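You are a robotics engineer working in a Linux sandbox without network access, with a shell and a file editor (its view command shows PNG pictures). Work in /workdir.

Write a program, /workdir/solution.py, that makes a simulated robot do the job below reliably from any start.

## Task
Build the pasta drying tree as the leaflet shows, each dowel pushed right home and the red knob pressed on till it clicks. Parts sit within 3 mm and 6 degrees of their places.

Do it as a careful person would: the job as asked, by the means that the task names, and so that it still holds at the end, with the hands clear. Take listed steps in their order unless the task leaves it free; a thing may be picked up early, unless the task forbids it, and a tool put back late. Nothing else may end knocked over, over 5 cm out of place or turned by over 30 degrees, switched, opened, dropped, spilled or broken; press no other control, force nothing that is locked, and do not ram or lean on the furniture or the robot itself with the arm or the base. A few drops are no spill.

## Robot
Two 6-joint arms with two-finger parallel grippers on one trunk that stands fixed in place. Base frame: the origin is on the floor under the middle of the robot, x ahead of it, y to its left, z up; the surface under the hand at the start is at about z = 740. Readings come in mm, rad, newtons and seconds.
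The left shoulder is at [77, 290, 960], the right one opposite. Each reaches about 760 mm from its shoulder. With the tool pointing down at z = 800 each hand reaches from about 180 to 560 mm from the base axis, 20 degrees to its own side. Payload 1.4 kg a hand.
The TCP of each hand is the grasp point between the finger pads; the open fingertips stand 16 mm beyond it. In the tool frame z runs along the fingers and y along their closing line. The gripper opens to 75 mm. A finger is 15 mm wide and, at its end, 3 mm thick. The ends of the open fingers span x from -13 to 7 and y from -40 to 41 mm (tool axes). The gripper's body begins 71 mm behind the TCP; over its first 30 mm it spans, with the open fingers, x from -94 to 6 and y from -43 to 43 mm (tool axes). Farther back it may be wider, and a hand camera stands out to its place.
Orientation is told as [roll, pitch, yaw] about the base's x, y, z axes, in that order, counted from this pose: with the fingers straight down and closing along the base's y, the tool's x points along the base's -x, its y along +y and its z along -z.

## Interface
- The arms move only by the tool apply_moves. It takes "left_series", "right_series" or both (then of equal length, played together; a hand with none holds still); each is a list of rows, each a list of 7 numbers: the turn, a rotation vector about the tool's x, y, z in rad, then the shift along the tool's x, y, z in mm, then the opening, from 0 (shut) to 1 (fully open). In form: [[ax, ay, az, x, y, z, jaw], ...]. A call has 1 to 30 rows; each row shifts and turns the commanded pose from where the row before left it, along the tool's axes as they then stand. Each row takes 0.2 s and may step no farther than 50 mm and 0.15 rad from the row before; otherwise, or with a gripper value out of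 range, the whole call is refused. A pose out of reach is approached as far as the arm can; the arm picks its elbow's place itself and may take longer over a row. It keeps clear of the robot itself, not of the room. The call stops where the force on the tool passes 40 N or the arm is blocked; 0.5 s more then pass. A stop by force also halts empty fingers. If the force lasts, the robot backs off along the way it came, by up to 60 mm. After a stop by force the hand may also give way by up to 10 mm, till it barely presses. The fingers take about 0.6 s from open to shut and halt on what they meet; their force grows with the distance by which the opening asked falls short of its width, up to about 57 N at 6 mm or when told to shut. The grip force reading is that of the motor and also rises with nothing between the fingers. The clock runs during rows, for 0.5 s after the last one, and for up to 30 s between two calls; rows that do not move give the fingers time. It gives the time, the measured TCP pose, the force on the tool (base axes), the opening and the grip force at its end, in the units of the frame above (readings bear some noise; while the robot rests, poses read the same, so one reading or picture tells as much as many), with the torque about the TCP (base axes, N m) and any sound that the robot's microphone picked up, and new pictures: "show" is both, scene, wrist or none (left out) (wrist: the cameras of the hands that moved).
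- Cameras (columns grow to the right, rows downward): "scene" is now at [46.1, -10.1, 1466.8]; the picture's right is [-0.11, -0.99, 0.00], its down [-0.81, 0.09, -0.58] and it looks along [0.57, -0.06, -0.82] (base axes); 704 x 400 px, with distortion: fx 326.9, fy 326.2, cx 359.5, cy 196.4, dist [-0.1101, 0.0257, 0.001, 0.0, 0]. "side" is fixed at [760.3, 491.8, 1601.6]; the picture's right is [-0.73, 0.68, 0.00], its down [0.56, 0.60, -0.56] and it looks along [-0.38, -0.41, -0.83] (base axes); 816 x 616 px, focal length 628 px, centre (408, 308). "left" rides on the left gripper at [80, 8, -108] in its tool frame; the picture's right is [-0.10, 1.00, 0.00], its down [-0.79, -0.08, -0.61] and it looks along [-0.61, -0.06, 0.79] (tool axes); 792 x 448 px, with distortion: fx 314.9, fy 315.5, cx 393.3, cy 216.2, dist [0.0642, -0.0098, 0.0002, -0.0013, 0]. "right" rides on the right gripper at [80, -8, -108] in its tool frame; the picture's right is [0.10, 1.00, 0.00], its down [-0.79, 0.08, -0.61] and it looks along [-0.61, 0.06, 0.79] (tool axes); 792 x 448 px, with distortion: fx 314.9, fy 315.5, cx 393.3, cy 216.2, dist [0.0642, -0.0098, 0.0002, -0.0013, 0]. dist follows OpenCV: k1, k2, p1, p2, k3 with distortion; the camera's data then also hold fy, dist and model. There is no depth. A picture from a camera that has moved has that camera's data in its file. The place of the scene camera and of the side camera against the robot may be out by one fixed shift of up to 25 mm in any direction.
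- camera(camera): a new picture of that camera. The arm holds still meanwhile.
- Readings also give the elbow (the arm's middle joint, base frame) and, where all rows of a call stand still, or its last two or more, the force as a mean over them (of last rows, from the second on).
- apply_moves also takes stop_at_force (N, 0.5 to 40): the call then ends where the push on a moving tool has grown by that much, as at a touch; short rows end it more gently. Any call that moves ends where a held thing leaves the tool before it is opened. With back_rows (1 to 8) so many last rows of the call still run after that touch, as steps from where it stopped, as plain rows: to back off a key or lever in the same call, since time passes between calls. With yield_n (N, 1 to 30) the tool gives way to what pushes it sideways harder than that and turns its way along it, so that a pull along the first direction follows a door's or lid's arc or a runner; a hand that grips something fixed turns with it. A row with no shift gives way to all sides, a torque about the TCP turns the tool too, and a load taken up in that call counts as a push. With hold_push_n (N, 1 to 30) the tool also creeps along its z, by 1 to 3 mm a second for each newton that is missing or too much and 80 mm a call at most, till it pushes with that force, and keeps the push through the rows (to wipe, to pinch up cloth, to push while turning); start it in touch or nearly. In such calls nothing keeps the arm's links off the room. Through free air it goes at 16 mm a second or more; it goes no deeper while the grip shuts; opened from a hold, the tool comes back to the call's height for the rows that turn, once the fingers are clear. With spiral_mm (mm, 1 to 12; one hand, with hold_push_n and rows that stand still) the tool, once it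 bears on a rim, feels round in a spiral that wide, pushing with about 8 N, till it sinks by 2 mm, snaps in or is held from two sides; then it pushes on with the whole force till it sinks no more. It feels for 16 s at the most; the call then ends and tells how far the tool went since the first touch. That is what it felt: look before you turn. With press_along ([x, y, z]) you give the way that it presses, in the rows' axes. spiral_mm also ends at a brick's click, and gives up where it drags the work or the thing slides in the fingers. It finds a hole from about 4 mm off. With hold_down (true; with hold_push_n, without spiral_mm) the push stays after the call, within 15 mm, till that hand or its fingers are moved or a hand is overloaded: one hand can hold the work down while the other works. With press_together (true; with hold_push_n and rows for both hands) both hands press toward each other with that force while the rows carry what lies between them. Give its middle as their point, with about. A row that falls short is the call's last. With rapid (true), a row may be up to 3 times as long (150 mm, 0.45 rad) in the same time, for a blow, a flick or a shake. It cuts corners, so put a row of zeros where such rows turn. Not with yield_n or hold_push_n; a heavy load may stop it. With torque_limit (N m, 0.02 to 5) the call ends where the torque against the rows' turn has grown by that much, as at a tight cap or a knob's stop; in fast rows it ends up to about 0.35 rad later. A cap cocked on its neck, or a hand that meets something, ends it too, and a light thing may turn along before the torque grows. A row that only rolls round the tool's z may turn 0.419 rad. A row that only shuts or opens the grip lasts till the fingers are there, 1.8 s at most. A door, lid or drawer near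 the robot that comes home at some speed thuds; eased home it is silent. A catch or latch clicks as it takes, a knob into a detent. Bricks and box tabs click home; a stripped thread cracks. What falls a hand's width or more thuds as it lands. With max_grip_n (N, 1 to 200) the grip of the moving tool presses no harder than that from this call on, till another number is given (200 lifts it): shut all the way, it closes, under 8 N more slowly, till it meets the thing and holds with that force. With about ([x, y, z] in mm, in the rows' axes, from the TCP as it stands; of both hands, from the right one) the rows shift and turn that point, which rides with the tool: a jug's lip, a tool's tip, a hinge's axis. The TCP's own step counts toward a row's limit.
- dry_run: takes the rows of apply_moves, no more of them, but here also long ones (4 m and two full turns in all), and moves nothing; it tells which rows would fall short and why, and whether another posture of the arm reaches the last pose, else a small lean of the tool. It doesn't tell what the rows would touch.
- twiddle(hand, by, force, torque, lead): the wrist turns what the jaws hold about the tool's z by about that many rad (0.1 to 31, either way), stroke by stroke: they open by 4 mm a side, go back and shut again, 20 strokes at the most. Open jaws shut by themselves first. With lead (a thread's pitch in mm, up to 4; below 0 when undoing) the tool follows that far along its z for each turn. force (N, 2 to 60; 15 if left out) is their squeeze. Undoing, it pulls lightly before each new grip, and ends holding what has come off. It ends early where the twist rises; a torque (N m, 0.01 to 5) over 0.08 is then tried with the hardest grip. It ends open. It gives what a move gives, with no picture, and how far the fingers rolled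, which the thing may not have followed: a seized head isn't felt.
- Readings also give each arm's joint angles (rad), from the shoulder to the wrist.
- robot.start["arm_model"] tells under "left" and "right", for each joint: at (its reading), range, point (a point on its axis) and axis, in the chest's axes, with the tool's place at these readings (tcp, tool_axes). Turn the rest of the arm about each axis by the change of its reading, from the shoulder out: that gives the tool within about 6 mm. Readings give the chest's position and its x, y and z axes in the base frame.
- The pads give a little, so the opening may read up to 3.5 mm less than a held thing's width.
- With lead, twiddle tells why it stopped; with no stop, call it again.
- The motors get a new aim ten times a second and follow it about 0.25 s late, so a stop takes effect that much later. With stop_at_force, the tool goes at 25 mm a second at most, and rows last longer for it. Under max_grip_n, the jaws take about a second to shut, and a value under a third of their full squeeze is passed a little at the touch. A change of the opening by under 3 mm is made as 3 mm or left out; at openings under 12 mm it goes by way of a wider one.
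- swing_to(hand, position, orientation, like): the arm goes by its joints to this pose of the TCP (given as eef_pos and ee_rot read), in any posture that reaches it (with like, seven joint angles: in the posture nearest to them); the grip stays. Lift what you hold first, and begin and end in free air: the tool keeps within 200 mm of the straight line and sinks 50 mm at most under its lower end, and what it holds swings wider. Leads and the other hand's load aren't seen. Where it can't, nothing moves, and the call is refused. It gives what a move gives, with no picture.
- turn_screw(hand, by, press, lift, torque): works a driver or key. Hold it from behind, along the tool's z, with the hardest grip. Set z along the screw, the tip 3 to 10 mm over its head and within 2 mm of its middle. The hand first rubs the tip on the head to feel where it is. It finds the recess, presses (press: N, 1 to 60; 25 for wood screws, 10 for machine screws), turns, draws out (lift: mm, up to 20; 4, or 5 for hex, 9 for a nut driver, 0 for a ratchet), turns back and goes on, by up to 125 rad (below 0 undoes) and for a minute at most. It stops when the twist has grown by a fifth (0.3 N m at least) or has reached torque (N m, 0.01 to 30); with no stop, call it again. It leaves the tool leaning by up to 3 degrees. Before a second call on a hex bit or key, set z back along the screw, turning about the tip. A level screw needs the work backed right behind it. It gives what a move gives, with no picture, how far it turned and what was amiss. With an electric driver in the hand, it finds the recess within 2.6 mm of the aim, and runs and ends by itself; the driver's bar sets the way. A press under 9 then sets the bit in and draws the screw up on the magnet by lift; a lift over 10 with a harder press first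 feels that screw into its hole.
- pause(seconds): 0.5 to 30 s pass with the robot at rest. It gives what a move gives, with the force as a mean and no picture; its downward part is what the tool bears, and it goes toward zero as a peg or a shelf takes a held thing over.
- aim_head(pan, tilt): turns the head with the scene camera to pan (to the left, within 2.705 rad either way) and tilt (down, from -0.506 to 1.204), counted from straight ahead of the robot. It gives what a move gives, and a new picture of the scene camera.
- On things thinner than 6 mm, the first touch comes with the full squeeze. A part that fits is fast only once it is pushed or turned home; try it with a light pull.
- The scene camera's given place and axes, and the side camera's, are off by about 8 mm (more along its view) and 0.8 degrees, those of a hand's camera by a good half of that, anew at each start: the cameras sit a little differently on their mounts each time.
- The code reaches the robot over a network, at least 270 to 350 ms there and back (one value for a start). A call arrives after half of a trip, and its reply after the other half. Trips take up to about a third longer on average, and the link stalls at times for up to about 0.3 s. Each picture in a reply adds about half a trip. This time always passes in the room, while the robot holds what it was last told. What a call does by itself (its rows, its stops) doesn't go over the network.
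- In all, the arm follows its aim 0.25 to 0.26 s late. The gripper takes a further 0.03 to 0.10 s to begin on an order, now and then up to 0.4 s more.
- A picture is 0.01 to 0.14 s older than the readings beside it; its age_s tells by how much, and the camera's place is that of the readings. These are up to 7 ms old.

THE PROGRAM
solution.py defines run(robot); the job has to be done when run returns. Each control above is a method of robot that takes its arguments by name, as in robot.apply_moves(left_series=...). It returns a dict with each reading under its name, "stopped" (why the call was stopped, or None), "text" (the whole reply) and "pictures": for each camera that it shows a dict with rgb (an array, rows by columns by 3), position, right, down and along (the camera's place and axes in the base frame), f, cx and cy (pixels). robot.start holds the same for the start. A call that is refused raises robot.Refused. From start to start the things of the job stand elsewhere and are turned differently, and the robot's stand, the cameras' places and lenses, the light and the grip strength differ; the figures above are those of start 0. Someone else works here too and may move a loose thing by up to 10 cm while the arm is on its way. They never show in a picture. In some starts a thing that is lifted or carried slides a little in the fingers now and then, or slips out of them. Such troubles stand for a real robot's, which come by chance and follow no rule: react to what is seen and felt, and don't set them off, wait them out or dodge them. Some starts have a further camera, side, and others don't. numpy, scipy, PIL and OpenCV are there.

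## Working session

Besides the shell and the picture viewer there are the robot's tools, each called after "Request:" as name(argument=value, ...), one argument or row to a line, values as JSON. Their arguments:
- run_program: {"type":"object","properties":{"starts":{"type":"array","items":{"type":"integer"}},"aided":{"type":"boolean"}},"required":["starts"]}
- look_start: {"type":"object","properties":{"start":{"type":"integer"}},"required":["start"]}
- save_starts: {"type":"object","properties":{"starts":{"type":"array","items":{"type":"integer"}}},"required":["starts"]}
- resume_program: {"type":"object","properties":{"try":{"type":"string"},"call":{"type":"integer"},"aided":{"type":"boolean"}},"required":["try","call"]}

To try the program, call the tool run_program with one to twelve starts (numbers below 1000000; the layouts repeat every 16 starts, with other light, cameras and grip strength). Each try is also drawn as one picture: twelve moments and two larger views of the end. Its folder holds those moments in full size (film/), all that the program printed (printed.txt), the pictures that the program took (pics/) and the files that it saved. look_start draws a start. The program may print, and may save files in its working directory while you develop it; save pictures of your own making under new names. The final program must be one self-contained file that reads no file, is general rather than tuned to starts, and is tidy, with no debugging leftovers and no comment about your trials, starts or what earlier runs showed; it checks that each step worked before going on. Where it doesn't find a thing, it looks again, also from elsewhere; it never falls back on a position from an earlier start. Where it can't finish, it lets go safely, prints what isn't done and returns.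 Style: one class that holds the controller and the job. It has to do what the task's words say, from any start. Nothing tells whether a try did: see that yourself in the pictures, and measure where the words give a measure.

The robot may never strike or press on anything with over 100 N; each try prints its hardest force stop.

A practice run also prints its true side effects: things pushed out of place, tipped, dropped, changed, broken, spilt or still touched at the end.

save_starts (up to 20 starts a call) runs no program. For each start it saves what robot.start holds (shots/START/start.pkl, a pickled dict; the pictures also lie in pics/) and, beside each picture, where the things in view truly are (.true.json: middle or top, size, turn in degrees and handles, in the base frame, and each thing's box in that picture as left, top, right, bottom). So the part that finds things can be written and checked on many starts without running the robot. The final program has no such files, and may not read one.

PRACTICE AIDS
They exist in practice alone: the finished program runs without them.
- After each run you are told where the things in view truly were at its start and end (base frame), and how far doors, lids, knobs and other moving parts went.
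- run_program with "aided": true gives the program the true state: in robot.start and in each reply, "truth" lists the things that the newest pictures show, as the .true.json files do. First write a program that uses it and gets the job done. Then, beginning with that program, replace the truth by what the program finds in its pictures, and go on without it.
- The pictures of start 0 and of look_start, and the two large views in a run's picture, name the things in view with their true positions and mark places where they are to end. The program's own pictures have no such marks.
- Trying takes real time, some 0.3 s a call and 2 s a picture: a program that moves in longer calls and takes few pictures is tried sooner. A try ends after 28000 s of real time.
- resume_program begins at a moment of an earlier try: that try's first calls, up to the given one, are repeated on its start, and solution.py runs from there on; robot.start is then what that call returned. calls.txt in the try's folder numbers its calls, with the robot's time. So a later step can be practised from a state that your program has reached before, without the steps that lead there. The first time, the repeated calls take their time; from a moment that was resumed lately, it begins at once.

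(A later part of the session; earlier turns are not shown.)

```bash
cd /workdir/dev; cat src/30_shapes* src/40_pictures*
```

```text
# ---------------------------------------------------------------------------------------------- the parts

def slab(x0, x1, y0, y1, z0, z1):
    return np.column_stack(mesh((x0, x1), (y0, y1), (z0, z1))).astype(float)


def tenon(z0, z1):
    return np.vstack([slab(-12, 12, -8, 8, z0, z1 - 2), slab(-10, 10, -6, 6, z1, z1)])


def lathe(profile, sides):
    angles = (np.arange(sides) + 0.5) * 2 * np.pi / sides
    return np.vstack([np.c_[r * np.cos(angles), r * np.sin(angles), np.full(sides, z)] for r, z in profile])


def octagon(height):
    radius = 20 / np.cos(np.pi / 8)
    return lathe([(radius, 0), (radius, height)], 8)


def planes_of(corners):
    return np.unique(np.round(ConvexHull(corners).equations, 5), axis=0)


def within(solids, points):
    inside = [(points @ planes[:, :3].T + planes[:, 3]).max(1) < 0 for planes in solids]
    return np.any([np.zeros(len(points), bool)] + inside, 0)


def edge_rows(corners, step):
    """Samples along the edges of a convex piece: point, tangent, and the normals of the two faces."""
    corners = np.unique(np.round(corners, 6), axis=0)
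    hull, rows = ConvexHull(corners), []
    for face, neighbours in enumerate(hull.neighbors):
        for corner, other in enumerate(neighbours):
            first, second = hull.equations[[face, other], :3]
            if other > face and first @ second < 0.9999:
                a, b = corners[np.delete(hull.simplices[face], corner)]
                count = max(1, round(length(b - a) / step))
                rows += [(a + (b - a) * (k + 0.5) / count, unit(b - a), first, second) for k in range(count)]
    return np.array(rows)


def mark_rows(points, tangents, normal):
    """Samples of a line that is drawn on a face."""
    return np.stack(np.broadcast_arrays(points, unit(tangents), normal, normal), 1)


def shape(pieces, step=3.0, marks=()):
    """A body of convex pieces: its solids, and samples of all edges but the seams between the pieces."""
    solids, kept = [planes_of(piece) for piece in pieces], list(marks)
    for k, piece in enumerate(pieces):
        rows, others = edge_rows(piece, step), solids[:k] + solids[k + 1:]
        keep = ~within(others, rows[:, 0] + 0.02 * (rows[:, 2] + rows[:, 3]))
        for near, far in ((2, 3), (3, 2)):
            normal = rows[:, near].copy()
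            onward = rows[:, 0] + 0.05 * unit(rows[:, far] - normal * np.sum(normal * rows[:, far], 1, keepdims=True))
            below, above = within(others, onward - 0.02 * normal), within(others, onward + 0.02 * normal)
            keep &= above | ~below
            rows[below & above, far] = normal[below & above]
        kept.append(rows[keep])
    points, tangents, first, second = np.swapaxes(np.concatenate(kept), 0, 1)
    bend = np.sum(first * second, 1)
    return Box(solids=solids, points=points, tangents=tangents, first=first, second=second,
               smooth=(bend > 0.8) & (bend < 0.9999), sunk=1.7 * within(solids, points + 0.1 * unit(first + second)))


def kind(label, pieces, bulk, step=3.0, marks=(), pits=(), twins=frame()[None], tracked=True, lean=0.0):
    """A kind of thing.

    bulk: boxes round it, the main one first. pits: the mouths of its dark holes. twins: turns that leave it as it is.
    """
    boxes = [(frame((corners.max(0) + corners.min(0)) / 2), np.ptp(corners, axis=0) / 2) for corners in bulk]
    balls = []
    for pose, half in boxes:
        radius = half.min()
        places = mesh(*[np.linspace(radius - h, h - radius, int(np.ceil(min(h / radius, 12)))) for h in half])
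        balls += [(*centre, radius) for centre in np.column_stack(places) + pose[:3, 3]]
    boxes = [(spin(Y, lean) @ pose, half) for pose, half in boxes]
    pieces = [carry(spin(Y, lean), piece) for piece in pieces]
    return Box(label=label, fine=shape(pieces, step, marks), rough=shape(bulk[:1], max(step, boxes[0][1].max() / 7)),
               boxes=boxes, balls=np.array(balls), middle=boxes[0][0][:3, 3], pits=pits, twins=twins, tracked=tracked,
               pitch=np.clip(np.median(boxes[0][1]) / 3, 4, 12))


def rim_of(mouth):
    """The dark rim of a countersunk hole."""
    angles = np.arange(16) * np.pi / 8
    ring = np.c_[np.cos(angles), np.sin(angles), 0 * angles] @ mouth[:3, :3].T
    return mark_rows(carry(mouth, -Z) + 5.3 * ring, np.cross(mouth[:3, 2], ring), mouth[:3, 2])


def gripper_solids(gap):
    pieces = [slab(62, 102, -20, 20, -140, -90), slab(-80, -8, -36, 36, -210, -120), slab(-94, 6.4, -50, 50, -120, -61)]
    for side in (-1, 1):
        pieces += [(np.array(a + b) + (0, gap / 2, 0)) * (1, side, 1) for a, b in zip(FINGER_SECTIONS, FINGER_SECTIONS[1:])]
    return [planes_of(piece) for piece in pieces]


def finger_marks(gap):
    rows = []
    for side in (-1, 1):
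        for ends in FINGER_EDGES:
            a, b = (np.array(ends) + (0, gap / 2, 0)) * (1, side, 1)
            rows.append(mark_rows(np.linspace(a, b, 16), b - a, X))
    return shape([], marks=rows)


# Each part has its origin at the middle of the end that goes on first, and is pushed home against its z.
TABLE = 740.0
BAR_HEIGHT, PLAIN_HEIGHT, DRILLED_HEIGHT, KNOB_CENTRE = 30.0, 95.0, 165.0, 21.5
DOWEL_LENGTH, HOLE_DEPTH, RACK_HEIGHT = 190.0, 30.0, 21.0
FLIP = spin(Z, np.pi)
SPINS = spin(Z, np.arange(0, 360, 15) * DEGREE)
LAID = spin(Y, np.pi / 2) @ spin(Z, np.pi)   # takes z to x, and x up
MOUTHS = np.array([spin(Z, (k - 2) * np.pi / 4) @ shift(20, 0, 45 + 15 * k) @ LAID for k in range(8)])
DOWEL_SEATS = MOUTHS @ shift(z=-HOLE_DEPTH)
KNOB_PROFILE = [(15.5 * np.cos(a), KNOB_CENTRE + 15.5 * np.sin(a)) for a in np.arange(-45, 90, 15) * DEGREE]

FOOT = kind('foot bar', [slab(-140, -25.3, -25, 25, 0, 30), slab(25.3, 140, -25, 25, 0, 30),
                         slab(-25.3, 25.3, -25, 25, 0, 15), tenon(15, 56)],
            [slab(-140, 140, -25, 25, 0, 30), slab(-12, 12, -8, 8, 30, 56)])
CROSS = kind('cross bar', [slab(-25, 25, -140, -25.4, 0, 30), slab(-25, 25, 25.4, 140, 0, 30),
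                           slab(-25, 25, -25.4, -8.25, 15, 30), slab(-25, 25, 8.25, 25.4, 15, 30),
                           slab(-25, -12.3, -8.25, 8.25, 15, 30), slab(12.3, 25, -8.25, 8.25, 15, 30)],
             [slab(-25, 25, -140, 140, 0, 30)], pits=[shift(z=30)])
PLAIN = kind('plain post', [octagon(PLAIN_HEIGHT), tenon(PLAIN_HEIGHT, 121)],
             [slab(-19, 19, -19, 19, 0, 102), slab(-12, 12, -8, 8, 102, 121)], 2.0)
DRILLED = kind('drilled post', [octagon(DRILLED_HEIGHT), lathe([(5, DRILLED_HEIGHT), (5, 176), (4, 177)], 24)],
               [slab(-19, 19, -19, 19, 0, DRILLED_HEIGHT), slab(-5, 5, -5, 5, DRILLED_HEIGHT, 177)], 2.0,
               [rim_of(mouth) for mouth in MOUTHS], MOUTHS)
DOWEL = kind('dowel', [lathe([(3.5, 0), (5, 1.5), (5, DOWEL_LENGTH - 1.5), (3.5, DOWEL_LENGTH)], 24)],
             [slab(-4.5, 4.5, -4.5, 4.5, 0, DOWEL_LENGTH)],
             twins=np.vstack([SPINS, shift(z=DOWEL_LENGTH) @ spin(X, np.pi) @ SPINS]))
KNOB = kind('knob', [lathe(KNOB_PROFILE, 32), lathe([(12.5, 0), (12.5, 11)], 32)], [slab(-13, 13, -13, 13, 4, 35)], twins=SPINS)
RACK = kind('dowel rest', [slab(-72, 72, -154, 154, 0, 6)], [slab(-72, 72, -154, 154, 0, 7), slab(-72, -60, -154, 154, 7, 23),
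                                                           slab(60, 72, -154, 154, 7, 23)], 20.0, tracked=False)
LEAFLET = kind('leaflet', [slab(0, 4, -220, 220, 0, 310)], [slab(0, 40, -230, 230, 0, 315)], 20.0,
               tracked=False, lean=28 * DEGREE)
LINK_SOLIDS = [planes_of(slab(-50, 50, -50, 50, -40, 300))]
POSTS = ('plain', 'drilled')
DOWELS = [f'dowel {k + 1}' for k in range(8)]
KINDS = {'foot': FOOT, 'cross': CROSS, 'drilled': DRILLED, 'plain': PLAIN, 'knob': KNOB,
         **dict.fromkeys(DOWELS, DOWEL), 'rack': RACK, 'leaflet': LEAFLET}
# The ways in which a part may rest on the table, each with the turns (degrees) at which it is looked for.
STANCES = {'foot': [(frame(), np.arange(0, 180, 4))], 'cross': [(frame(), np.arange(0, 180, 4))],
           'drilled': [(frame(), np.arange(0, 90, 30))], 'plain': [(frame(), np.arange(0, 90, 30))],
           'knob': [(frame(), np.arange(0, 90, 30))], **dict.fromkeys(DOWELS, [(shift(z=5) @ LAID, np.arange(0, 180, 3))])}
ON_RACK = [(shift(z=RACK_HEIGHT) @ LAID, np.arange(0, 180, 3))]
STAND_OFF, LIFT = 55.0, 40.0


def grips(points, pitches, yaws, widths, costs, base=frame()):
    """Poses of the hand on a part: the pads at each point, the hand tipped and turned by so many degrees."""
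    poses = base @ frame(points) @ hand_down(pitches * DEGREE, yaws * DEGREE) @ shift(z=-5)
    return Box(poses=poses, widths=widths + 0 * costs, costs=costs, opening=min(FULL_GAP, np.max(widths) + 24))


def foot_grips():
    pitches, yaws = mesh(np.arange(-26, 56, 8), np.arange(0, 360, 90))
    return grips((0, 0, 46), pitches, yaws, np.where(yaws % 180, 24, 16), (pitches / 45) ** 2 + 0.2 * (yaws % 180 > 0))


def cross_grips():
    places, pitches, yaws = mesh((-115, -85, -60, -46, 46, 60, 85, 115), np.arange(-30, 51, 10), (90, 270))
    return grips(np.c_[0 * places, places, 0 * places + 18], pitches, yaws, 50, (places / 55) ** 2 + (pitches / 45) ** 2)


def post_grips(height):
    depths, pitches, yaws = mesh((16, 32, 48), np.arange(-32, 66, 8), np.arange(0, 360, 45))
    return grips(np.outer(height - depths, Z), pitches, yaws, 40, ((pitches - 15) / 40) ** 2 + np.abs(depths - 32) / 60)


def knob_grips():
    pitches = np.arange(-40, 61, 5)
    return grips((0, 0, KNOB_CENTRE), pitches, 0, 31, ((pitches - 20) / 40) ** 2)


def dowel_grips():
    places, heights, pitches = mesh((115, 125, 135, 145, 175), (2, 9), np.arange(10, 51, 5))
    costs = ((pitches - 50) / 40) ** 2 + ((places - 135) / 40) ** 2 + 3.0 * (heights > 2)
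    return grips(np.c_[places, 0 * places, heights], pitches, 180, 10, costs, inverse(LAID))


def steadying_grips(holes):
    """Grips on the drilled post level with one of these holes, from behind it and to one side."""
    holes, rises, pitches = mesh(holes, (0, 8), np.arange(36, 69, 8))
    costs = ((pitches - 68) / 30) ** 2 + 0.3 * (rises == 0)
    return grips(np.outer(MOUTHS[holes, 2, 3] + rises, Z), pitches, heading(MOUTHS[holes, :3, 2]) / DEGREE - 45, 40, costs)


GRIPS = {'foot': foot_grips(), 'cross': cross_grips(), 'plain': post_grips(PLAIN_HEIGHT), 'drilled': post_grips(DRILLED_HEIGHT),
         'knob': knob_grips(), **dict.fromkeys(DOWELS, dowel_grips())}

# How the parts join: on what, in which of these seats, how deep, how much too high to aim, and the force that ends it.
JOINS = {'cross': Box(base='foot', seats=np.array([frame(), FLIP]), depth=41.0, high=0.0, firm=8.0),
         'plain': Box(base='foot', seats=shift(z=BAR_HEIGHT) @ np.array([frame(), FLIP]), depth=26.0, high=0.0, firm=8.0),
         'drilled': Box(base='plain', seats=shift(z=PLAIN_HEIGHT) @ np.array([frame(), FLIP]), depth=22.0, high=0.0, firm=8.0),
         'knob': Box(base='drilled', seats=shift(z=DRILLED_HEIGHT) @ SPINS, depth=12.0, high=0.0, firm=8.0)}
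DOWEL_JOINS = [Box(base='drilled', seats=seat @ SPINS, depth=HOLE_DEPTH, high=1.2, firm=8.0) for seat in DOWEL_SEATS]


# ---------------------------------------------------------------------------------------------- pictures

def view_of(camera, picture):
    """A picture made ready for measuring. Its tone is high on wood and on the knob, and low on the table."""
    axes = Rotation.from_matrix(np.c_[picture['right'], picture['down'], picture['along']]).as_matrix()
    image = cv2.GaussianBlur(np.asarray(picture['rgb'], np.float32), (0, 0), 0.7)
    red, _, blue = np.moveaxis(np.log(image + 15), -1, 0)
    return Box(camera=camera, image=image, tone=red - blue + 0.5 * np.minimum(blue, 4.3),
               given=frame(picture['position'], axes), focal=np.array([picture['f'], picture.get('fy', picture['f'])]),
               centre=np.array([picture['cx'], picture['cy']]) - 0.5, dist=np.asarray(picture.get('dist', np.zeros(5)), float))


def project(view, points):
    """Pixels of points in the camera's frame."""
    depth = np.maximum(points[..., 2], 1e-3)
    x, y = points[..., 0] / depth, points[..., 1] / depth
    k1, k2, p1, p2, k3 = view.dist
    r2 = np.minimum(x * x + y * y, 2.5)
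    gain = 1 + r2 * (k1 + r2 * (k2 + r2 * k3))
    bent = (x * gain + 2 * p1 * x * y + p2 * (r2 + 2 * x * x), y * gain + p1 * (r2 + 2 * y * y) + 2 * p2 * x * y)
    return np.stack(bent, -1) * view.focal + view.centre


def in_picture(view, points, border=4):
    pixels = project(view, points)
    return (points[..., 2] > 15) & np.all((pixels > border) & (pixels < np.array(view.tone.shape[::-1]) - 1 - border), -1)


def sample(image, pixels, method=cv2.INTER_LINEAR):
    """Values of an image at a two-dimensional array of pixels."""
    pixels = np.clip(pixels, -5000, 5000).astype(np.float32)
    return cv2.remap(image, pixels[..., 0], pixels[..., 1], method, borderMode=cv2.BORDER_REPLICATE)


def hidden(points, eye, solids, margin):
    """Which points lie behind one of the solids, grown by margin, as seen from eye."""
    covered = np.zeros(len(points), bool)
    for planes in solids:
        start = planes[:, :3] @ eye + planes[:, 3] - margin
        slope = (points - eye) @ planes[:, :3].T
        cross = -start / np.where(np.abs(slope) < 1e-9, 1e-9, slope)
        covered |= np.where(slope < -1e-9, cross, 0).max(1) < np.where(slope < -1e-9, 1, cross).min(1).clip(None, 1)
    return covered


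def visible(view, points, blockers):
    """Which points of the camera's frame show. blockers: (solids, their pose in that frame, margin)."""
    shown = in_picture(view, points)
    for solids, pose, margin in blockers:
        if shown.any():
            back = inverse(pose)
            shown[shown] = ~hidden(carry(back, points[shown]), back[:3, 3], solids, margin)
    return shown


def outline(view, model, pose, blockers=()):
    """The numbers of a shape's edge samples that show, and which of them lie on its silhouette."""
    sight = inverse(pose)[:3, 3] - model.points
    first, second = np.sum(sight * model.first, 1) > 0, np.sum(sight * model.second, 1) > 0
    picks = np.flatnonzero(np.where(model.smooth, first ^ second, first | second))
    points = model.points[picks] + model.sunk[picks, None] * unit(sight[picks])
    picks = picks[visible(view, carry(pose, points), [(model.solids, pose, -0.05), *blockers])]
    return picks, (first ^ second)[picks]


def trace(view, model, pose, picks):
    """Where edge samples lie in the picture, their outward normals, and how they move with the shape's pose."""
    points = carry(pose, model.points[picks])
    pixels = project(view, points)
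    by_shift = np.stack([project(view, points + 0.01 * axis) - pixels for axis in (X, Y, Z)], -1) * 100
    along = unit(np.einsum('nij,nj->ni', by_shift, model.tangents[picks] @ pose[:3, :3].T))
    outward = np.einsum('nij,nj->ni', by_shift, (model.first[picks] + model.second[picks]) @ pose[:3, :3].T)
    normals = np.c_[-along[:, 1], along[:, 0]]
    normals *= np.where(np.sum(outward * normals, 1) < 0, -1, 1)[:, None]
    return Box(pixels=pixels, normals=normals, scale=view.focal[0] / points[:, 2],
               slopes=np.concatenate([by_shift, np.cross(points[:, None], by_shift)], -1))


def edges_near(view, line, reach):
    """For each sample the three strongest edges within reach: offsets along its normal, and trust from 0 to 1."""
    steps = np.arange(-reach - 1, reach + 1.01, 0.5)
    across = line.pixels[:, None] + steps[:, None] * line.normals[:, None]
    along = (line.normals[:, ::-1] * (1, -1))[:, None]
    profile = sum(sample(view.image, across + side * along, cv2.INTER_CUBIC) for side in (-1.5, 0, 1.5)) / 3
    slope = length(profile[:, 2:] - profile[:, :-2])
    before, middle, after = slope[:, :-2], slope[:, 1:-1], slope[:, 2:]
    peaks = np.where((middle > before) & (middle >= after), middle, 0)
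    places = steps[2:-2] + 0.25 * (before - after) / np.minimum(before - 2 * middle + after, -1e-6)
    best = np.argsort(-peaks, 1)[:, :3]
    strength = np.take_along_axis(peaks, best, 1) * np.clip(110 / (profile.mean((1, 2)) + 25), 0.9, 2.2)[:, None]
    trust = np.clip(strength / 14 - 0.15, 0, 1) * (0.7 + 0.3 * strength / (strength[:, :1] + 1e-6))
    return np.take_along_axis(places, best, 1), trust


def contrast(tone, inner, outer):
    """From -1 to 1: how much more like wood the inner pixels are than the outer ones; 0 where the tone is blanked."""
    return np.nan_to_num(np.tanh((sample(tone, inner) - sample(tone, outer)) / 0.4))


def scan(view, eye, tone, thing, stances, spots):
    """Tries a thing in every stance on every spot; gives the poses and how well their silhouettes fit."""
    back, model, scores = inverse(eye), thing.rough, []
    gap = min(7.0, thing.boxes[0][1].min() + 1.5)
    for stance in stances:
        points = carry(stance, model.points) + spots[:, None]
        tangents, first, second = (v @ stance[:3, :3].T for v in (model.tangents, model.first, model.second))
        sight = eye[:3, 3] - points
        rim = (np.sum(sight * first, -1) > 0) ^ (np.sum(sight * second, -1) > 0)
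        used = rim.any(0)
        outward = unit(np.cross(tangents[used], sight[:, used]))
        outward *= gap * np.sign(np.sum(outward * (first + second)[used], -1, keepdims=True))
        inner, outer = (project(view, carry(back, points[:, used] + side * outward)) for side in (-0.7, 1))
        scores.append(np.sum(contrast(tone, inner, outer) * rim[:, used], 1) / rim.sum(1))
    return (frame(spots) @ stances[:, None]).reshape(-1, 4, 4), np.concatenate(scores)


def largest_blob(mask, size):
    opened = cv2.morphologyEx(mask.astype(np.uint8), cv2.MORPH_OPEN, np.ones((size, size)))
    labels = cv2.connectedComponents(opened)[1]
    return labels == 1 + np.argmax(np.bincount(labels.ravel(), minlength=2)[1:])


def blank(view, eye, tone, thing, pose):
    """Blanks the part of a tone picture that a thing covers."""
    cover = np.zeros(tone.shape, np.uint8)
    for centre, half in thing.boxes:
        corners = carry(inverse(eye) @ pose @ centre, slab(-1, 1, -1, 1, -1, 1) * half)
        cv2.fillConvexPoly(cover, cv2.convexHull(np.round(project(view, corners)).astype(np.int32)), 1)
    tone[cover > 0] = np.nan


def darkness(view, thing, pose, blockers=()):
    """How dark the picture is where a thing at this pose (in the camera's frame) has its holes, summed over them."""
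    total = 0.0
    for pit in thing.pits:
        mouth = pose @ pit
        facing = -unit(mouth[:3, 3]) @ mouth[:3, 2]
        points = carry(mouth, np.array([(0, 0, 0.2), (16, 0, 0.2), (-16, 0, 0.2)]))
        if facing > 0.2 and visible(view, points[:1], blockers)[0]:
            hole, *beside = np.log(sample(view.image, project(view, points)[None])[0, :, 0] + 10)
            total += np.clip(np.mean(beside) - hole, 0, 1.5) - 0.25
    return total
```

```bash
cd /workdir/dev; cat src/50_filter* src/55_survey*
```

```text
# ---------------------------------------------------------------------------------------------- the job

ARM_ERROR = np.diag((np.array([1.5, 1.5, 1.5, 2.0, 2.0, 3.0]) * DEGREE) ** 2)
ARM_PLAY = spread(1.8, 0.45)
READING_NOISE = spread(0.4, 0.1)
BEST_SITE = np.array([400.0, -60.0])
HEIGHTS = {'plain': BAR_HEIGHT, 'drilled': BAR_HEIGHT + PLAIN_HEIGHT, 'knob': BAR_HEIGHT + PLAIN_HEIGHT + DRILLED_HEIGHT}
SITE_RADIUS = 165.0                # round the post, the table has to be free for the base to turn
KEEP_OFF = {'plain': 175.0, 'drilled': 175.0, 'knob': 270.0}   # nearer to the site, a part is in the way or out of reach
PUSH_HEADING = 103 * DEGREE        # where a hole points while its dowel is pushed in
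STRONGEST_PUSH = 33.0              # N
PUSHER, HOLDER = 'left', 'right'


class Job:
    """Sees, plans and moves. A step that fails raises RuntimeError and is tried again after a fresh look."""

    def __init__(self, robot):
        self.robot = robot
        self.values, self.parents, self.slots, self.covariance = {}, {}, {}, np.zeros((0, 0))
        self.joints, self.gap, self.force, self.bracket = {}, {}, {}, {}
        self.lost, self.unchecked, self.table, self.site = set(KINDS), set(), None, None
        self.taken, self.seats, self.filled, self.dowel_force = {}, {}, {}, 0.0
        self.put('stand', None, frame(), spread(15, 0))
        self.put('neck', 'stand', frame(), spread(0, 0))
        self.put('scene', 'neck', frame(), spread((6, 6, 10), 0.7))
        for hand in HANDS:
            self.put(f'{hand} arm', None, np.zeros(6), ARM_ERROR)
            self.put(f'{hand} hand', f'{hand} arm', frame(), ARM_PLAY)
        self.read(robot.start)
        for hand in HANDS:
            given = view_of(hand, robot.start['pictures'][hand]).given
            self.bracket[hand] = inverse(arm_at(hand, self.joints[hand]).tool) @ given
            self.put(hand, f'{hand} hand', self.bracket[hand], spread(4, 0.35))
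        self.aim = dict(self.joints)
        self.trim = {hand: np.zeros(6) for hand in HANDS}
        self.jaw = dict.fromkeys(HANDS, FULL_GAP)

    # ------------------------------------------------------------------------------------------ the filter
    # Every camera, hand and thing is a node whose value is its pose on its parent; an arm's value is the
    # error of its joint readings. The covariance covers small changes of all the values.

    def put(self, name, parent, value, doubt):
        """Sets a node anew, forgetting what was known of it."""
        if name not in self.slots:
            self.slots[name] = slice(len(self.covariance), len(self.covariance) + 6)
            self.covariance = np.pad(self.covariance, (0, 6))
        slot = self.slots[name]
        self.covariance[slot], self.covariance[:, slot] = 0, 0
        self.covariance[slot, slot] = doubt
        self.values[name], self.parents[name] = value, parent

    def loosen(self, name, doubt):
        self.covariance[self.slots[name], self.slots[name]] += doubt

    def locate(self, name):
        """A node's pose in the base frame, and how that moves with the values."""
        if name is None:
            return frame(), np.zeros((6, len(self.covariance)))
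        pose, slopes = self.locate(self.parents[name])
        if name.endswith(' arm'):
            hand = name.split()[0]
            arm = arm_at(hand, self.joints[hand] + self.values[name])
            slopes[:, self.slots[name]] = np.c_[np.cross(arm.points, arm.axes), arm.axes].T
            return arm.tool, slopes
        pose = pose @ self.values[name]
        slopes[:, self.slots[name]] = adjoint(pose)
        return pose, slopes

    def pose(self, name):
        return self.locate(name)[0]

    def lineage(self, name):
        return [] if name is None else [name, *self.lineage(self.parents[name])]

    def things(self):
        return [name for name in KINDS if name in self.values and not self.lost.intersection(self.lineage(name))]

    def load(self, hand):
        return [name for name in self.things() if f'{hand} hand' in self.lineage(name)]

    def hang(self, name, parent):
        """Makes a node ride on another parent from now on."""
        (pose, slopes), (base, base_slopes) = self.locate(name), self.locate(parent)
        change = np.eye(len(self.covariance))
        change[self.slots[name]] = adjoint(inverse(pose)) @ (slopes - base_slopes)
        self.covariance = change @ self.covariance @ change.T
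        self.values[name], self.parents[name] = twist(twist_of(inverse(base) @ pose)), parent

    def uproot(self, name, parent):
        """Hangs one of several joined parts on another parent, and the rest of them on that part."""
        chain = [node for node in self.lineage(name) if node in KINDS]
        for node, below in zip(chain, [parent] + chain):
            self.hang(node, below)

    def relabel(self, name, twin):
        """Takes a symmetric thing to lie turned by one of its twins."""
        change = np.eye(len(self.covariance))
        change[self.slots[name], self.slots[name]] = adjoint(inverse(twin))
        self.covariance = change @ self.covariance @ change.T
        self.values[name] = self.values[name] @ twin

    def stepped(self, values, step):
        return {name: value + step[self.slots[name]] if value.ndim == 1 else value @ twist(step[self.slots[name]])
                for name, value in values.items()}

    def pin(self, name, base, place, shifts, degrees):
        """Tells the filter that a node lies at place on base, within these doubts along the node's own axes."""
        (pose, slopes), (base_pose, base_slopes) = self.locate(name), self.locate(base)
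        slopes = adjoint(inverse(pose)) @ (slopes - base_slopes)
        gain = self.covariance @ slopes.T @ np.linalg.inv(slopes @ self.covariance @ slopes.T + spread(shifts, degrees))
        self.values = self.stepped(self.values, gain @ twist_of(inverse(pose) @ base_pose @ place))
        self.covariance = self.covariance - gain @ slopes @ self.covariance

    def read(self, reply):
        for hand in HANDS:
            axes = Rotation.from_euler('xyz', reply[f'{hand}_ee_rot']).as_matrix()
            self.note_posture(hand, frame(reply[f'{hand}_eef_pos'], axes) @ hand_down())
            self.gap[hand], self.force[hand] = reply[f'{hand}_finger_gap'], np.array(reply[f'{hand}_wrist_force'])

    def note_posture(self, hand, tool):
        """Takes a reading of the tool's pose; the farther the arm has gone, the less is known of its play."""
        joints = joints_at(hand, tool)
        way = length(joints - self.joints.get(hand, joints))
        self.joints[hand] = joints
        if way > 1e-3:
            name, kept = f'{hand} hand', np.exp(-way / 0.8)
            self.values[name] = twist(kept * twist_of(self.values[name]))
            self.covariance[self.slots[name]] *= kept
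            self.covariance[:, self.slots[name]] *= kept
            self.loosen(name, (1 - kept ** 2) * ARM_PLAY + READING_NOISE * min(1.0, way / 0.01))

    # ------------------------------------------------------------------------------------------ seeing

    def photo(self, camera):
        view = view_of(camera, self.robot.camera(camera=camera)['pictures'][camera])
        if camera == 'scene':
            self.values['neck'] = view.given
        return view

    def blockers(self, camera, eye=None):
        """All that may stand in a camera's way, by name: solids, their pose in the camera's frame, and a margin."""
        back = inverse(self.pose(camera) if eye is None else eye)
        found = {name: (KINDS[name].fine.solids, back @ self.pose(name), 0.8) for name in self.things()}
        for hand in HANDS:
            if hand == camera:
                found[f'{hand} hand'] = (gripper_solids(self.gap[hand])[2:], inverse(self.values[hand]), 1.0)
            else:
                found[f'{hand} hand'] = (gripper_solids(self.gap[hand]), back @ self.pose(f'{hand} hand'), 3.0)
                for k, link in enumerate(arm_at(hand, self.joints[hand]).links[1:3]):
                    found[f'{hand} link {k}'] = (LINK_SOLIDS, back @ link, 0.0)
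        return found

    def lay(self, sights, root, anew):
        """Lays each sight's edges into its picture; anew also works out which of them show."""
        blockers = {camera: self.blockers(camera) for camera in {s.view.camera for s in sights}} if anew else None
        for sight in sights:
            (eye, eye_slopes), (pose, slopes) = self.locate(sight.view.camera), self.locate(sight.name)
            pose = inverse(eye) @ pose
            if anew:
                others = [b for name, b in blockers[sight.view.camera].items() if name != sight.name]
                sight.picks, sight.rim = outline(sight.view, sight.model, pose, others)
            sight.line = trace(sight.view, sight.model, pose, sight.picks)
            sight.modes = adjoint(inverse(eye)) @ (slopes - eye_slopes) @ root
        return [sight for sight in sights if len(sight.picks)]

    def hunt(self, sights):
        """A coarse search along the filter's main doubts for the step that best lays the silhouettes on wood."""
        stride = max(1, sum(sight.rim.sum() for sight in sights) // 200)
        rims = [(s, np.flatnonzero(s.rim)[::stride]) for s in sights if s.rim.any()]
        moves = [s.line.slopes[picks].reshape(-1, 6) @ s.modes for s, picks in rims]
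        if not moves:
            return 0.0
        _, sizes, modes = np.linalg.svd(np.vstack(moves) / np.sqrt(sum(map(len, moves)) / 2), full_matrices=False)
        modes = modes[sizes > 1.0][:8].T
        if not modes.size:
            return 0.0
        random, mean, root = np.random.default_rng(0), np.zeros(modes.shape[1]), 1.3 * np.eye(modes.shape[1])
        for gap, count in ((5, 5000), (4, 2000), (3, 1000), (2.5, 800), (2, 600), (1.5, 600)):
            tries = mean + random.standard_normal((count, len(mean))) @ root.T
            scores = -0.3 * np.sum(tries ** 2, 1)
            for (sight, picks), move in zip(rims, moves):
                pixels = sight.line.pixels[picks] + (tries @ (move @ modes).T).reshape(count, -1, 2)
                reach = gap * sight.line.normals[picks] * (0.5 if sight.view.camera == 'scene' else 1)
                scores += contrast(sight.view.tone, pixels - reach, pixels + reach).sum(1)
            best, weights = tries[np.argsort(-scores)[:30]], np.linspace(1, 0.1, 30) ** 2
            mean = np.average(best, 0, weights)
            root = np.linalg.cholesky(1.5 * np.atleast_2d(np.cov(best.T, aweights=weights)) + 0.03 * root @ root.T)
        return modes @ best[:5].mean(0)

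    def settle(self, sights, prior, root, total, widths):
        """Draws the edges home from a first guess, trusting ever narrower bands of pixels round them."""
        for number, width in enumerate(widths):
            self.values = self.stepped(prior, root @ total)
            shown = self.lay(sights, root, number == 0)
            for sight in shown:
                sight.width = max(0.5, width * (0.6 if sight.view.camera == 'scene' else 1))
                sight.offsets, sight.trust = edges_near(sight.view, sight.line, max(3, round(2 * sight.width)))
                sight.slopes = np.einsum('nij,ni->nj', sight.line.slopes, sight.line.normals)
                sight.density = np.clip(np.r_[length(np.diff(sight.line.pixels, axis=0)), 3] / 3, 0.2, 1)
            step = np.zeros(len(total))
            for _ in range(3):
                information, pull, score = np.eye(len(total)), -total, 0.0
                for sight in shown:
                    weights, offsets = self.match(sight, sight.slopes @ (sight.modes @ step))
                    information = information + sight.modes.T @ (sight.slopes.T * weights @ sight.slopes) @ sight.modes
                    pull = pull + sight.modes.T @ (sight.slopes.T @ (weights * offsets))
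                    score += weights.sum()
                step = np.linalg.solve(information, pull)
            total = total + step
        return Box(total=total, information=information, score=score - 0.5 * total @ total)

    def fit(self, sights):
        """Updates the filter with the edges of these sights, and notes on each which of them were found."""
        sizes, axes = np.linalg.eigh(self.covariance)
        root = axes[:, sizes > 1e-12] * np.sqrt(sizes[sizes > 1e-12])
        prior, still = self.values, np.zeros(root.shape[1])
        guesses = [still, still + self.hunt(self.lay(sights, root, True))]
        best = max((self.settle(sights, prior, root, guess, (4, 3, 2, 1.4, 1)) for guess in guesses), key=lambda fit: fit.score)
        best = self.settle(sights, prior, root, best.total, (1, 0.7, 0.5, 0.5))
        self.values = self.stepped(prior, root @ best.total)
        self.covariance = root @ np.linalg.solve(best.information, root.T)

    @staticmethod
    def match(sight, expected):
        """Picks for each sample the edge that agrees best with the offset expected; gives weights and offsets."""
        agreement = sight.trust / (1 + ((sight.offsets - expected[:, None]) / (1.5 * sight.width)) ** 2) ** 2
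        best = (np.arange(len(expected)), np.argmax(agreement, 1))
        sight.hits = (np.abs(sight.offsets[best] - expected) < np.clip(0.7 * sight.line.scale, 1, 2.5)) & (sight.trust[best] > 0.15)
        return agreement[best] * sight.density / max(1.0, sight.width) ** 2, sight.offsets[best]

    def support(self, name, sights):
        """The share of a thing's edges that was found, for that way of moving it in which the share is least."""
        found = expected = np.linalg.inv(spread(2.0, 3.0))
        for sight in sights:
            slopes = sight.slopes @ adjoint(inverse(self.pose(sight.view.camera)) @ self.pose(name) @ frame(KINDS[name].middle))
            weights = sight.density * np.where(sight.rim, 1, 0.3)
            found, expected = found + slopes.T * (weights * sight.hits) @ slopes, expected + slopes.T * weights @ slopes
        return np.linalg.eigvals(np.linalg.solve(expected, found)).real.min()

    def see(self, views, names=None):
        """Fits the things to the pictures. Gives, for each thing that should show, whether it is where it was thought."""
        names = [name for name in self.things() if KINDS[name].tracked] if names is None else names
        sights = [Box(view=view, name=name, model=KINDS[name].fine) for view in views for name in names
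                  if in_picture(view, carry(inverse(self.pose(view.camera)) @ self.pose(name), KINDS[name].balls[:, :3]), -40).any()]
        before, seen = (self.values, self.covariance), {}
        while sights:
            self.fit(sights)
            for name in {sight.name for sight in sights}:
                own = [sight for sight in sights if sight.name == name and len(sight.picks)]
                if sum(sight.density.sum() for sight in own) > 8:
                    seen[name] = self.support(name, own) > 0.3
            if all(seen.get(sight.name, True) for sight in sights):
                break
            self.values, self.covariance = before
            sights = [sight for sight in sights if seen.get(sight.name, False)]
        return seen

    def look(self, *cameras):
        return self.see([self.photo(camera) for camera in cameras])

    def find_mount(self, hand, views):
        """Finds where a hand's camera sits, from the edges of the open fingers."""
        model, mount = finger_marks(self.gap[hand]), self.bracket[hand]
        moves = np.column_stack(mesh(*[np.arange(-12, 12.1, 1.5)] * 3))
        scores = 0
        for view in views:
            normals = trace(view, model, inverse(mount), slice(None)).normals
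            pixels = project(view, carry(inverse(mount), model.points - moves[:, None]))
            image = np.log(view.image + 15)
            profile = np.array([sample(image, pixels + step * normals) for step in range(-3, 4)])
            scores = scores + np.minimum(length(profile[2:] - profile[:-2]).max(0), 0.25).mean(1)
        self.put(hand, f'{hand} hand', frame(moves[np.argmax(scores)]) @ mount, spread(1.5, 0.35))
        self.fit([Box(view=view, name=f'{hand} hand', model=model) for view in views])
        self.loosen(hand, spread(0.3, 0.1))

    def find_turn(self, name, views):
        """Finds how a standing post is turned, from its tenon or its holes."""
        thing, angles = KINDS[name], np.arange(0, 360 if KINDS[name].pits else 180, 4) * DEGREE
        scores = np.zeros(len(angles))
        for view in views:
            blockers = [blocker for other, blocker in self.blockers(view.camera).items() if other != name]
            for k, pose in enumerate(inverse(self.pose(view.camera)) @ self.pose(name) @ spin(Z, angles)):
                picks, _ = outline(view, thing.fine, pose, blockers)
                if len(picks):
                    offsets, trust = edges_near(view, trace(view, thing.fine, pose, picks), 2)
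                    scores[k] += np.mean((trust / (1 + offsets ** 2)).max(1)) + 0.1 * darkness(view, thing, pose, blockers)
        self.values[name] = self.values[name] @ spin(Z, angles[np.argmax(scores)])
        self.loosen(name, spread(0, (0, 0, 3)))

    # ------------------------------------------------------------------------------------------ finding things

    def find_table(self, view):
        """Finds the table top by its colour, and the leaflet as the large grey patch that stands on it."""
        x, y = np.meshgrid(np.arange(100, 1100, 10.0), np.arange(-900, 900, 10.0), indexing='ij')
        cells = np.stack([x, y, np.full(x.shape, TABLE)], -1)
        points = carry(inverse(self.pose('scene')), cells)
        colour = np.log(sample(cv2.blur(view.image, (3, 3)), project(view, points)) + 5)
        hue = colour - colour.mean(-1, keepdims=True)
        usual = np.median(hue[(x > 300) & (x < 600) & (y > -400) & (y < 200)], 0)
        alike = length(hue - usual) < max(0.08, 0.55 * length(usual))
        self.table = ConvexHull(cells[largest_blob(alike & in_picture(view, points), 3)][:, :2]).equations
        patch = cells[largest_blob(~alike & (hue[..., 0] - hue[..., 2] < 0.35) & (self.inside_table(cells) > 0) & (x > 400), 3)]
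        if len(patch) > 60:
            angles = np.arange(-45, 46, 2) * DEGREE
            depths = patch[:, :2] @ np.array([np.cos(angles), np.sin(angles)])
            fronts = depths < np.percentile(depths, 2, axis=0) + 15
            best = np.argmax(fronts.sum(0))
            self.spot('leaflet', frame(patch[fronts[:, best]].mean(0)) @ spin(Z, angles[best]) @ shift(x=-10), view)

    def inside_table(self, points):
        """How far points lie inside the table's edge."""
        return -(points[..., :2] @ self.table[:, :2].T + self.table[:, 2]).max(-1)

    def search(self, view, tone, thing, stances):
        """Tries a thing all over the table in each of the stances: gives poses and scores, the best first."""
        eye = self.pose(view.camera)
        x, y = np.meshgrid(np.arange(100, 1000, thing.pitch), np.arange(-850, 850, thing.pitch))
        cells = np.stack([x, y, np.full(x.shape, TABLE)], -1)
        found = [(np.zeros((0, 4, 4)), np.zeros(0))]
        for stance, turns in stances:
            middle = carry(stance, thing.middle)
            points = carry(inverse(eye), cells + middle[2] * Z)
            pixels = project(view, points)
            red, green, blue = np.moveaxis(np.log(sample(cv2.blur(view.image, (3, 3)), pixels) + 5), -1, 0)
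            likely = red - green > 0.55 if thing is KNOB else red - blue > 0.2
            spots = cells[likely & np.isfinite(sample(tone, pixels)) & in_picture(view, points) & (self.inside_table(cells) > -15)]
            if len(spots):
                found.append(scan(view, eye, tone, thing, spin(Z, turns * DEGREE) @ shift(*-middle[:2]) @ stance, spots))
        poses, scores = (np.concatenate(part) for part in zip(*found))
        order = np.argsort(-scores)
        return poses[order], scores[order]

    def spot(self, name, pose, view):
        """Enters a thing at a pose that was measured in a picture, so that it shares that camera's error."""
        thing, eye = KINDS[name], self.pose(view.camera)
        upright = np.abs(pose[2, :3]) > 0.7
        doubt = spread(8, np.where(upright, 12 if name in POSTS else 3, 20))
        ray = unit(carry(inverse(pose), eye[:3, 3]) - thing.middle)
        doubt[:3, :3] += np.outer(ray, ray) * 300 ** 2
        self.put(name, view.camera, inverse(eye) @ pose, doubt)
        self.hang(name, None)
        self.pin(name, None, self.pose(name), np.where(upright, 0.2, 1e3), np.where(upright, 1e3, 0.1))
        self.lost.discard(name)
        self.unchecked.add(name)

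    def jog(self, name, shift_doubt, turn_doubt):
        """Allows for a thing's having slid on the table."""
        upright = np.abs(self.pose(name)[2, :3]) > 0.7
        self.loosen(name, spread(shift_doubt * ~upright, turn_doubt * upright))

    def pick_out(self, view):
        """Looks in one picture for all the parts that are lost."""
        eye, tone, found = self.pose(view.camera), view.tone.copy(), {}
        for name in self.things():
            if KINDS[name].tracked:
                blank(view, eye, tone, KINDS[name], self.pose(name))
        for name in ('foot', 'cross', 'drilled', 'plain', 'knob'):
            if name in self.lost:
                poses, scores = self.search(view, tone, KINDS[name], STANCES[name])
                if len(scores) and scores[0] > 0.5:
                    found[name] = poses[0]
                    blank(view, eye, tone, KINDS[name], poses[0])
        if 'foot' in found and 'cross' in found:
            bars = (found['foot'] @ spin(Z, np.pi / 2), found['cross'])
            nearby = shift(*mesh((-4, 0, 4), (-8, -4, 0, 4, 8)))
            holes = [max(darkness(view, CROSS, pose) for pose in inverse(eye) @ bar @ nearby) for bar in bars]
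            if holes[0] > holes[1]:
                found['cross'], found['foot'] = bars[0], bars[1] @ spin(Z, np.pi / 2)
        missing = [name for name in DOWELS if name in self.lost]
        if missing:
            poses, scores = self.search(view, tone, DOWEL, ON_RACK)
            poses = poses[scores > 0.45]
            while missing and len(poses):
                found[missing.pop(0)] = poses[0]
                apart = np.abs(carry(inverse(poses[0]), carry(poses, DOWEL.middle)) - DOWEL.middle)
                poses = poses[(apart[:, 1] > 25) | (apart[:, 2] > 150)]
        for name, pose in found.items():
            self.spot(name, pose, view)
        for name in found:
            self.doubt(self.see([view], [name]), [name])
            self.jog(name, 1.5, 0.5)
        if 'rack' in self.lost and not self.lost.intersection(DOWELS):
            middles = np.array([carry(self.pose(name), DOWEL.middle) for name in DOWELS])
            self.spot('rack', shift(*middles.mean(0)[:2], TABLE) @ spin(Z, heading(self.pose(DOWELS[0])[:3, 2])), view)

    def doubt(self, seen, names):
        """Gives up those of the named things that were not where they should have shown."""
        self.lost.update(name for name in names if not seen.get(name, True))
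```

```bash
cd /workdir/dev; cat src/60_motion* src/70_steps*
```

```text
    # ------------------------------------------------------------------------------------------ room to move

    def posture(self, hand, poses):
        """The joint readings at which the hand truly has these poses."""
        return joints_at(hand, poses @ inverse(self.values[f'{hand} hand'])) - self.values[f'{hand} arm']

    def layout(self, *but):
        """The poses of all things but the named ones and what rides on them."""
        return {name: self.pose(name) for name in self.things() if not set(but).intersection(self.lineage(name))}

    def cargo(self, name):
        """The balls that fill a thing and all that rides on it, in the frame of that thing or hand."""
        back = inverse(self.pose(name))
        return np.vstack([np.zeros((0, 4))] + [place_balls(back @ self.pose(other), KINDS[other].balls)
                                               for other in self.things() if name in self.lineage(other)])

    def body(self, hand, joints, gap, cargo):
        """The balls that fill an arm in these postures: those of the fingers and their load, and all the others."""
        arm = arm_at(hand, joints + self.values[f'{hand} arm'])
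        tool = arm.tool @ self.values[f'{hand} hand']
        return (place_balls(tool, np.vstack([finger_balls(gap), cargo])),
                np.concatenate([place_balls(tool, HAND_BALLS), link_balls(arm)], -2))

    def balls(self, hand):
        return np.vstack(self.body(hand, self.joints[hand], self.gap[hand], self.cargo(f'{hand} hand')))

    def room(self, hand, joints, gap, layout, cargo=np.zeros((0, 4)), touch=(), other=None):
        """How far an arm keeps from everything in each posture. The fingers may touch the things named in touch."""
        ends, rest = self.body(hand, joints, gap, cargo)
        whole = np.concatenate([ends, rest], -2)
        gaps = [(whole[..., 2] - whole[..., 3]).min(-1) - TABLE, gap_to_box(whole, *ROBOT_PLATE), gap_to_box(whole, *ROBOT_MAST)]
        gaps.append(gap_to_box(whole[..., :-len(LINK_BALLS), :], frame(SHOULDER[hand]), ARM_FOOT))
        for name, pose in layout.items():
            gaps += [gap_to_box(rest if name in touch else whole, pose @ centre, half) for centre, half in KINDS[name].boxes]
        if other is not None:
            gaps.append(gap_to_balls(whole, other))
        return np.where(leeway(joints) < 0, -50, np.min(gaps, 0))

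    def route(self, hand, goal, margin=22.0):
        """Postures that lead from the present one to goal, clear of everything; none if no way is found."""
        start = np.clip(self.joints[hand], JOINT_LOW + 1e-3, JOINT_HIGH - 1e-3)
        setting = dict(gap=max(self.gap[hand], self.jaw[hand]), layout=self.layout(f'{hand} hand'),
                       cargo=self.cargo(f'{hand} hand'), other=self.balls(OTHER[hand]))
        ends = np.array([start, goal])
        end_room = self.room(hand, ends, **setting)

        def travel(a, b):
            return length((a - b) * JOINT_LEVER)

        def clear(a, b):
            way = np.linspace(a, b, int(travel(a, b) / 12) + 2)
            needed = np.minimum(margin, (end_room - 1 + 0.08 * travel(way[:, None], ends)).min(1))
            return np.all(self.room(hand, way, **setting) >= needed)

        if clear(start, goal):
            return [goal]
        random = np.random.default_rng(1)
        vias = start + random.uniform(-0.1, 1.1, (900, 1)) * (goal - start) + random.normal(0, 0.35, (900, 6)) * random.uniform(0.3, 1.5, (900, 1))
        vias = vias[self.room(hand, vias, **setting) > margin + 5]
        vias = vias[np.argsort(travel(vias, start) + travel(vias, goal))[:150]]
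        out, back = [], []
        for via in vias:
            leaves, arrives = clear(start, via), clear(via, goal)
            if leaves and arrives:
                return [via, goal]
            out += [via] * bool(leaves)
            back += [via] * bool(arrives)
        pairs = sorted(((a, b) for a in out for b in back), key=lambda p: travel(start, p[0]) + travel(*p) + travel(p[1], goal))
        for a, b in pairs[:200]:
            if clear(a, b):
                return [a, b, goal]
        return self.route(hand, goal, margin / 2) if margin > 10 else []

    # ------------------------------------------------------------------------------------------ moving

    def send(self, ways, **options):
        """Leads the hands' aims through these postures, a row each, and lets them come to rest. Gives the reply."""
        count, rows = max(map(len, ways.values())) + 1, {}
        for hand, way in ways.items():
            way = np.vstack([self.aim[hand], way, np.repeat(way[-1:], count - len(way), 0)])
            tools = arm_at(hand, way).tool
            steps = [twist_of(step).tolist() for step in inverse(tools[:-1]) @ tools[1:]]
            rows[hand], self.aim[hand] = [[*step[3:], *step[:3], self.jaw[hand] / FULL_GAP] for step in steps], way[-1]
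        for first in range(0, count, 30):
            reply = self.robot.apply_moves(**{f'{hand}_series': part[first:first + 30] for hand, part in rows.items()}, **options)
            self.read(reply)
            if reply['stopped']:
                for hand in ways:
                    self.aim[hand] = self.joints[hand] + self.trim[hand]
                raise RuntimeError(f'a move was stopped: {reply["stopped"]}')
        return reply

    def paced(self, hand, way, stride):
        """Picks rows from a dense way: easing in and out, and stride mm long at the most."""
        way = np.vstack([self.aim[hand], way])
        tools = arm_at(hand, way).tool
        steps = inverse(tools[:-1]) @ tools[1:]
        turns = Rotation.from_matrix(steps[:, :3, :3]).magnitude()
        along = np.r_[0, np.cumsum(np.maximum(length(steps[:, :3, 3]), 300 * turns) + 1e-6)]
        shares = np.linspace(0, 1, int(1.5 * along[-1] / stride) + 2)[1:]
        return np.column_stack([np.interp(along[-1] * shares ** 2 * (3 - 2 * shares), along, column) for column in way.T])

    def aims(self, hand, way):
        """The aims under which the soft, rubbing joints follow a way of postures."""
        lead = np.clip((way - np.vstack([self.joints[hand], way[:-1]])) * len(way) / 1e-3, -1, 1)
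        return way + self.trim[hand] + JOINT_FRICTION * lead

    def travel(self, hand, goal):
        """Goes to a posture, round whatever is in the way."""
        corners = [self.joints[hand], *self.route(hand, goal)]
        if len(corners) < 2:
            raise RuntimeError(f'the {hand} arm finds no free way')
        for start, end in zip(corners, corners[1:]):
            self.send({hand: self.paced(hand, self.aims(hand, np.linspace(start, end, 30)[1:]), 38)})

    def slide(self, hand, pose, stride=15.0):
        """Goes straight to a pose."""
        way = self.posture(hand, glide(self.pose(f'{hand} hand'), pose, np.linspace(0, 1, 13)[1:]))
        if leeway(way).min() < -0.04:
            raise RuntimeError(f'the {hand} arm does not reach')
        self.send({hand: self.paced(hand, self.aims(hand, way), stride)})

    def nudge(self, hand, pose, tolerance=0.7):
        """Goes straight to a pose in free air, and trims the aim until the readings agree."""
        goal = self.posture(hand, pose)
        self.slide(hand, pose)
        for _ in range(3):
            miss = twist_of(inverse(arm_at(hand, goal).tool) @ arm_at(hand, self.joints[hand]).tool)
            if length(miss * (1, 1, 1, 120, 120, 120)) < tolerance:
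                break
            self.trim[hand] = self.trim[hand] + 0.7 * np.clip(goal - self.joints[hand], -0.03, 0.03)
            self.send({hand: self.aims(hand, goal[None])})

    def advance(self, hand, way):
        """Shifts a hand's aim along a vector at an even pace, so that what the joints bear stays the same."""
        shares = np.linspace(0, 1, int(length(way) / 3) + 2)
        postures = self.posture(hand, frame(np.outer(shares, way)) @ self.pose(f'{hand} hand'))
        self.send({hand: self.aim[hand] + postures[1:] - postures[0]})

    def lead(self, hand, joints, point, force):
        """By how much the joints' aims must lead these postures for the hand to push with this force at this point."""
        arm = arm_at(hand, joints + self.values[f'{hand} arm'])
        return np.cross(arm.axes, point - arm.points) @ force / JOINT_STIFFNESS

    def lean(self, postures, point=np.zeros(3), forces=None):
        """Makes hands push from these postures with these forces, or with none; they get there in step."""
        aims = {hand: joints + self.trim[hand] + (self.lead(hand, joints, point, forces[hand]) if forces else 0)
                for hand, joints in postures.items()}
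        count = 2 + int(max(length((aim - self.aim[hand]) * JOINT_LEVER) for hand, aim in aims.items()) / 8)
        return self.send({hand: np.linspace(self.aim[hand], aim, count + 1)[1:] for hand, aim in aims.items()})

    def set_jaws(self, hand, gap):
        self.jaw[hand] = gap
        self.send({hand: self.aim[hand][None]})

    def park(self, hand):
        goal = joints_at(hand, PARK[hand])
        if length(goal - self.joints[hand]) > 0.1:
            self.travel(hand, goal)

    def watch(self, hand, point, distance, pitch, through=(), across=None):
        """Brings a hand's camera to where it has a free view of a point, if so wanted at right angles to a line."""
        bearing = heading(point - SHOULDER[hand])
        yaws, pitches, ranges = mesh(np.arange(-75, 76, 15) * DEGREE, np.arange(0, 76, 12.5) * DEGREE, distance * np.array([1, 1.2, 1.5, 1.9]))
        sight = self.values[hand][:3, 3] + np.outer(ranges, (-np.sin(0.35), 0, np.cos(0.35)))
        poses = frame(point) @ hand_down(pitches, bearing + yaws) @ frame(-sight)
        joints = self.posture(hand, poses)
        room = self.room(hand, joints, self.gap[hand], self.layout(f'{hand} hand'), other=self.balls(OTHER[hand]))
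        costs = strain(joints) + 2 * (pitches - pitch) ** 2 + 2 * (ranges / distance - 1) + np.clip(35 - room, 0, None) / 15
        if across is not None:
            costs += 2 * np.cos(bearing + yaws - across) ** 2
        for k in [k for k in np.argsort(costs) if room[k] > 15][:60]:
            eye = poses[k] @ self.values[hand]
            before = carry(inverse(eye), point) * (1 - 32 / ranges[k])
            if any(hidden(carry(inverse(pose), before[None]), inverse(pose)[:3, 3], solids, 8)[0]
                   for name, (solids, pose, _) in self.blockers(hand, eye).items() if name not in (f'{hand} hand', *through)):
                continue
            if self.route(hand, joints[k]):
                self.travel(hand, joints[k])
                return True
        return False

    # ------------------------------------------------------------------------------------------ getting ready

    def get_ready(self):
        """Parks the hands, measures where their cameras sit, and finds the table."""
        for hand in HANDS:
            views = [view_of(hand, self.robot.start['pictures'][hand])]
            self.travel(hand, joints_at(hand, shift(z=20) @ glide(self.pose(f'{hand} hand'), PARK[hand], [0.5])[0]))
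            views.append(self.photo(hand))
            self.park(hand)
            self.find_mount(hand, views + [self.photo(hand)])
        self.find_table(self.overview(0.0))
        self.survey()

    def overview(self, pan):
        view = view_of('scene', self.robot.aim_head(pan=pan, tilt=1.0)['pictures']['scene'])
        self.values['neck'] = view.given
        return view

    def survey(self):
        """Parks the free hands, and looks over the table till every part is found."""
        for hand in HANDS:
            if not self.load(hand):
                self.park(hand)
        for pan in (0.0, -0.35, 0.35):
            view = self.overview(pan)
            self.doubt(self.see([view]), [name for name in self.things() if self.parents[name] is None])
            self.pick_out(view)
            if not any(KINDS[name].tracked for name in self.lost):
                break

    def inspect(self, name, hands=None):
        """Takes a close look at a thing with a hand's camera."""
        middle = carry(self.pose(name), KINDS[name].middle)
        for hand in hands or sorted(HANDS, key=lambda hand: length(middle - SHOULDER[hand])):
            if self.load(hand):
                continue
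            if length(self.pose(f'{OTHER[hand]} hand')[:3, 3] - middle) < 350 and not self.load(OTHER[hand]):
                self.park(OTHER[hand])
            if self.watch(hand, middle + (0, 0, 0.5 * KINDS[name].middle[2]), 240, 0.45, [name]):
                view = self.photo(hand)
                self.jog(name, 4, 2)
                seen = self.see([view])
                if name in POSTS and seen.get(name):
                    self.find_turn(name, [view])
                    seen = self.see([view], [name])
                if seen.get(name):
                    self.unchecked.discard(name)
                    return
        self.lost.add(name)
        raise RuntimeError(f'the {KINDS[name].label} is not where it was')

    def make_sure(self, name):
        """Sees to it that the place of a thing is known from close by."""
        if name not in self.things():
            self.survey()
        if name not in self.things():
            raise RuntimeError(f'the {KINDS[name].label} is nowhere to be seen')
        if name in self.unchecked:
            self.inspect(name)

    def confirm(self, names, *cameras):
        """Looks, and gives up the step unless the named things are where they were thought to be."""
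        views = [self.photo(camera) for camera in cameras]
        seen = self.see(views)
        slid = [name for name in names if not seen.get(name, True)]
        if slid:
            for name in slid:
                if self.parents[name] is None:
                    self.jog(name, 10, 6)
                else:
                    self.loosen(name, spread(6, 7))
            seen = self.see(views)
        for name in slid:
            if not seen.get(name, False):
                self.lost.add([node for node in self.lineage(name) if node in KINDS][-1])
                raise RuntimeError(f'the {KINDS[name].label} is not where it was')
```

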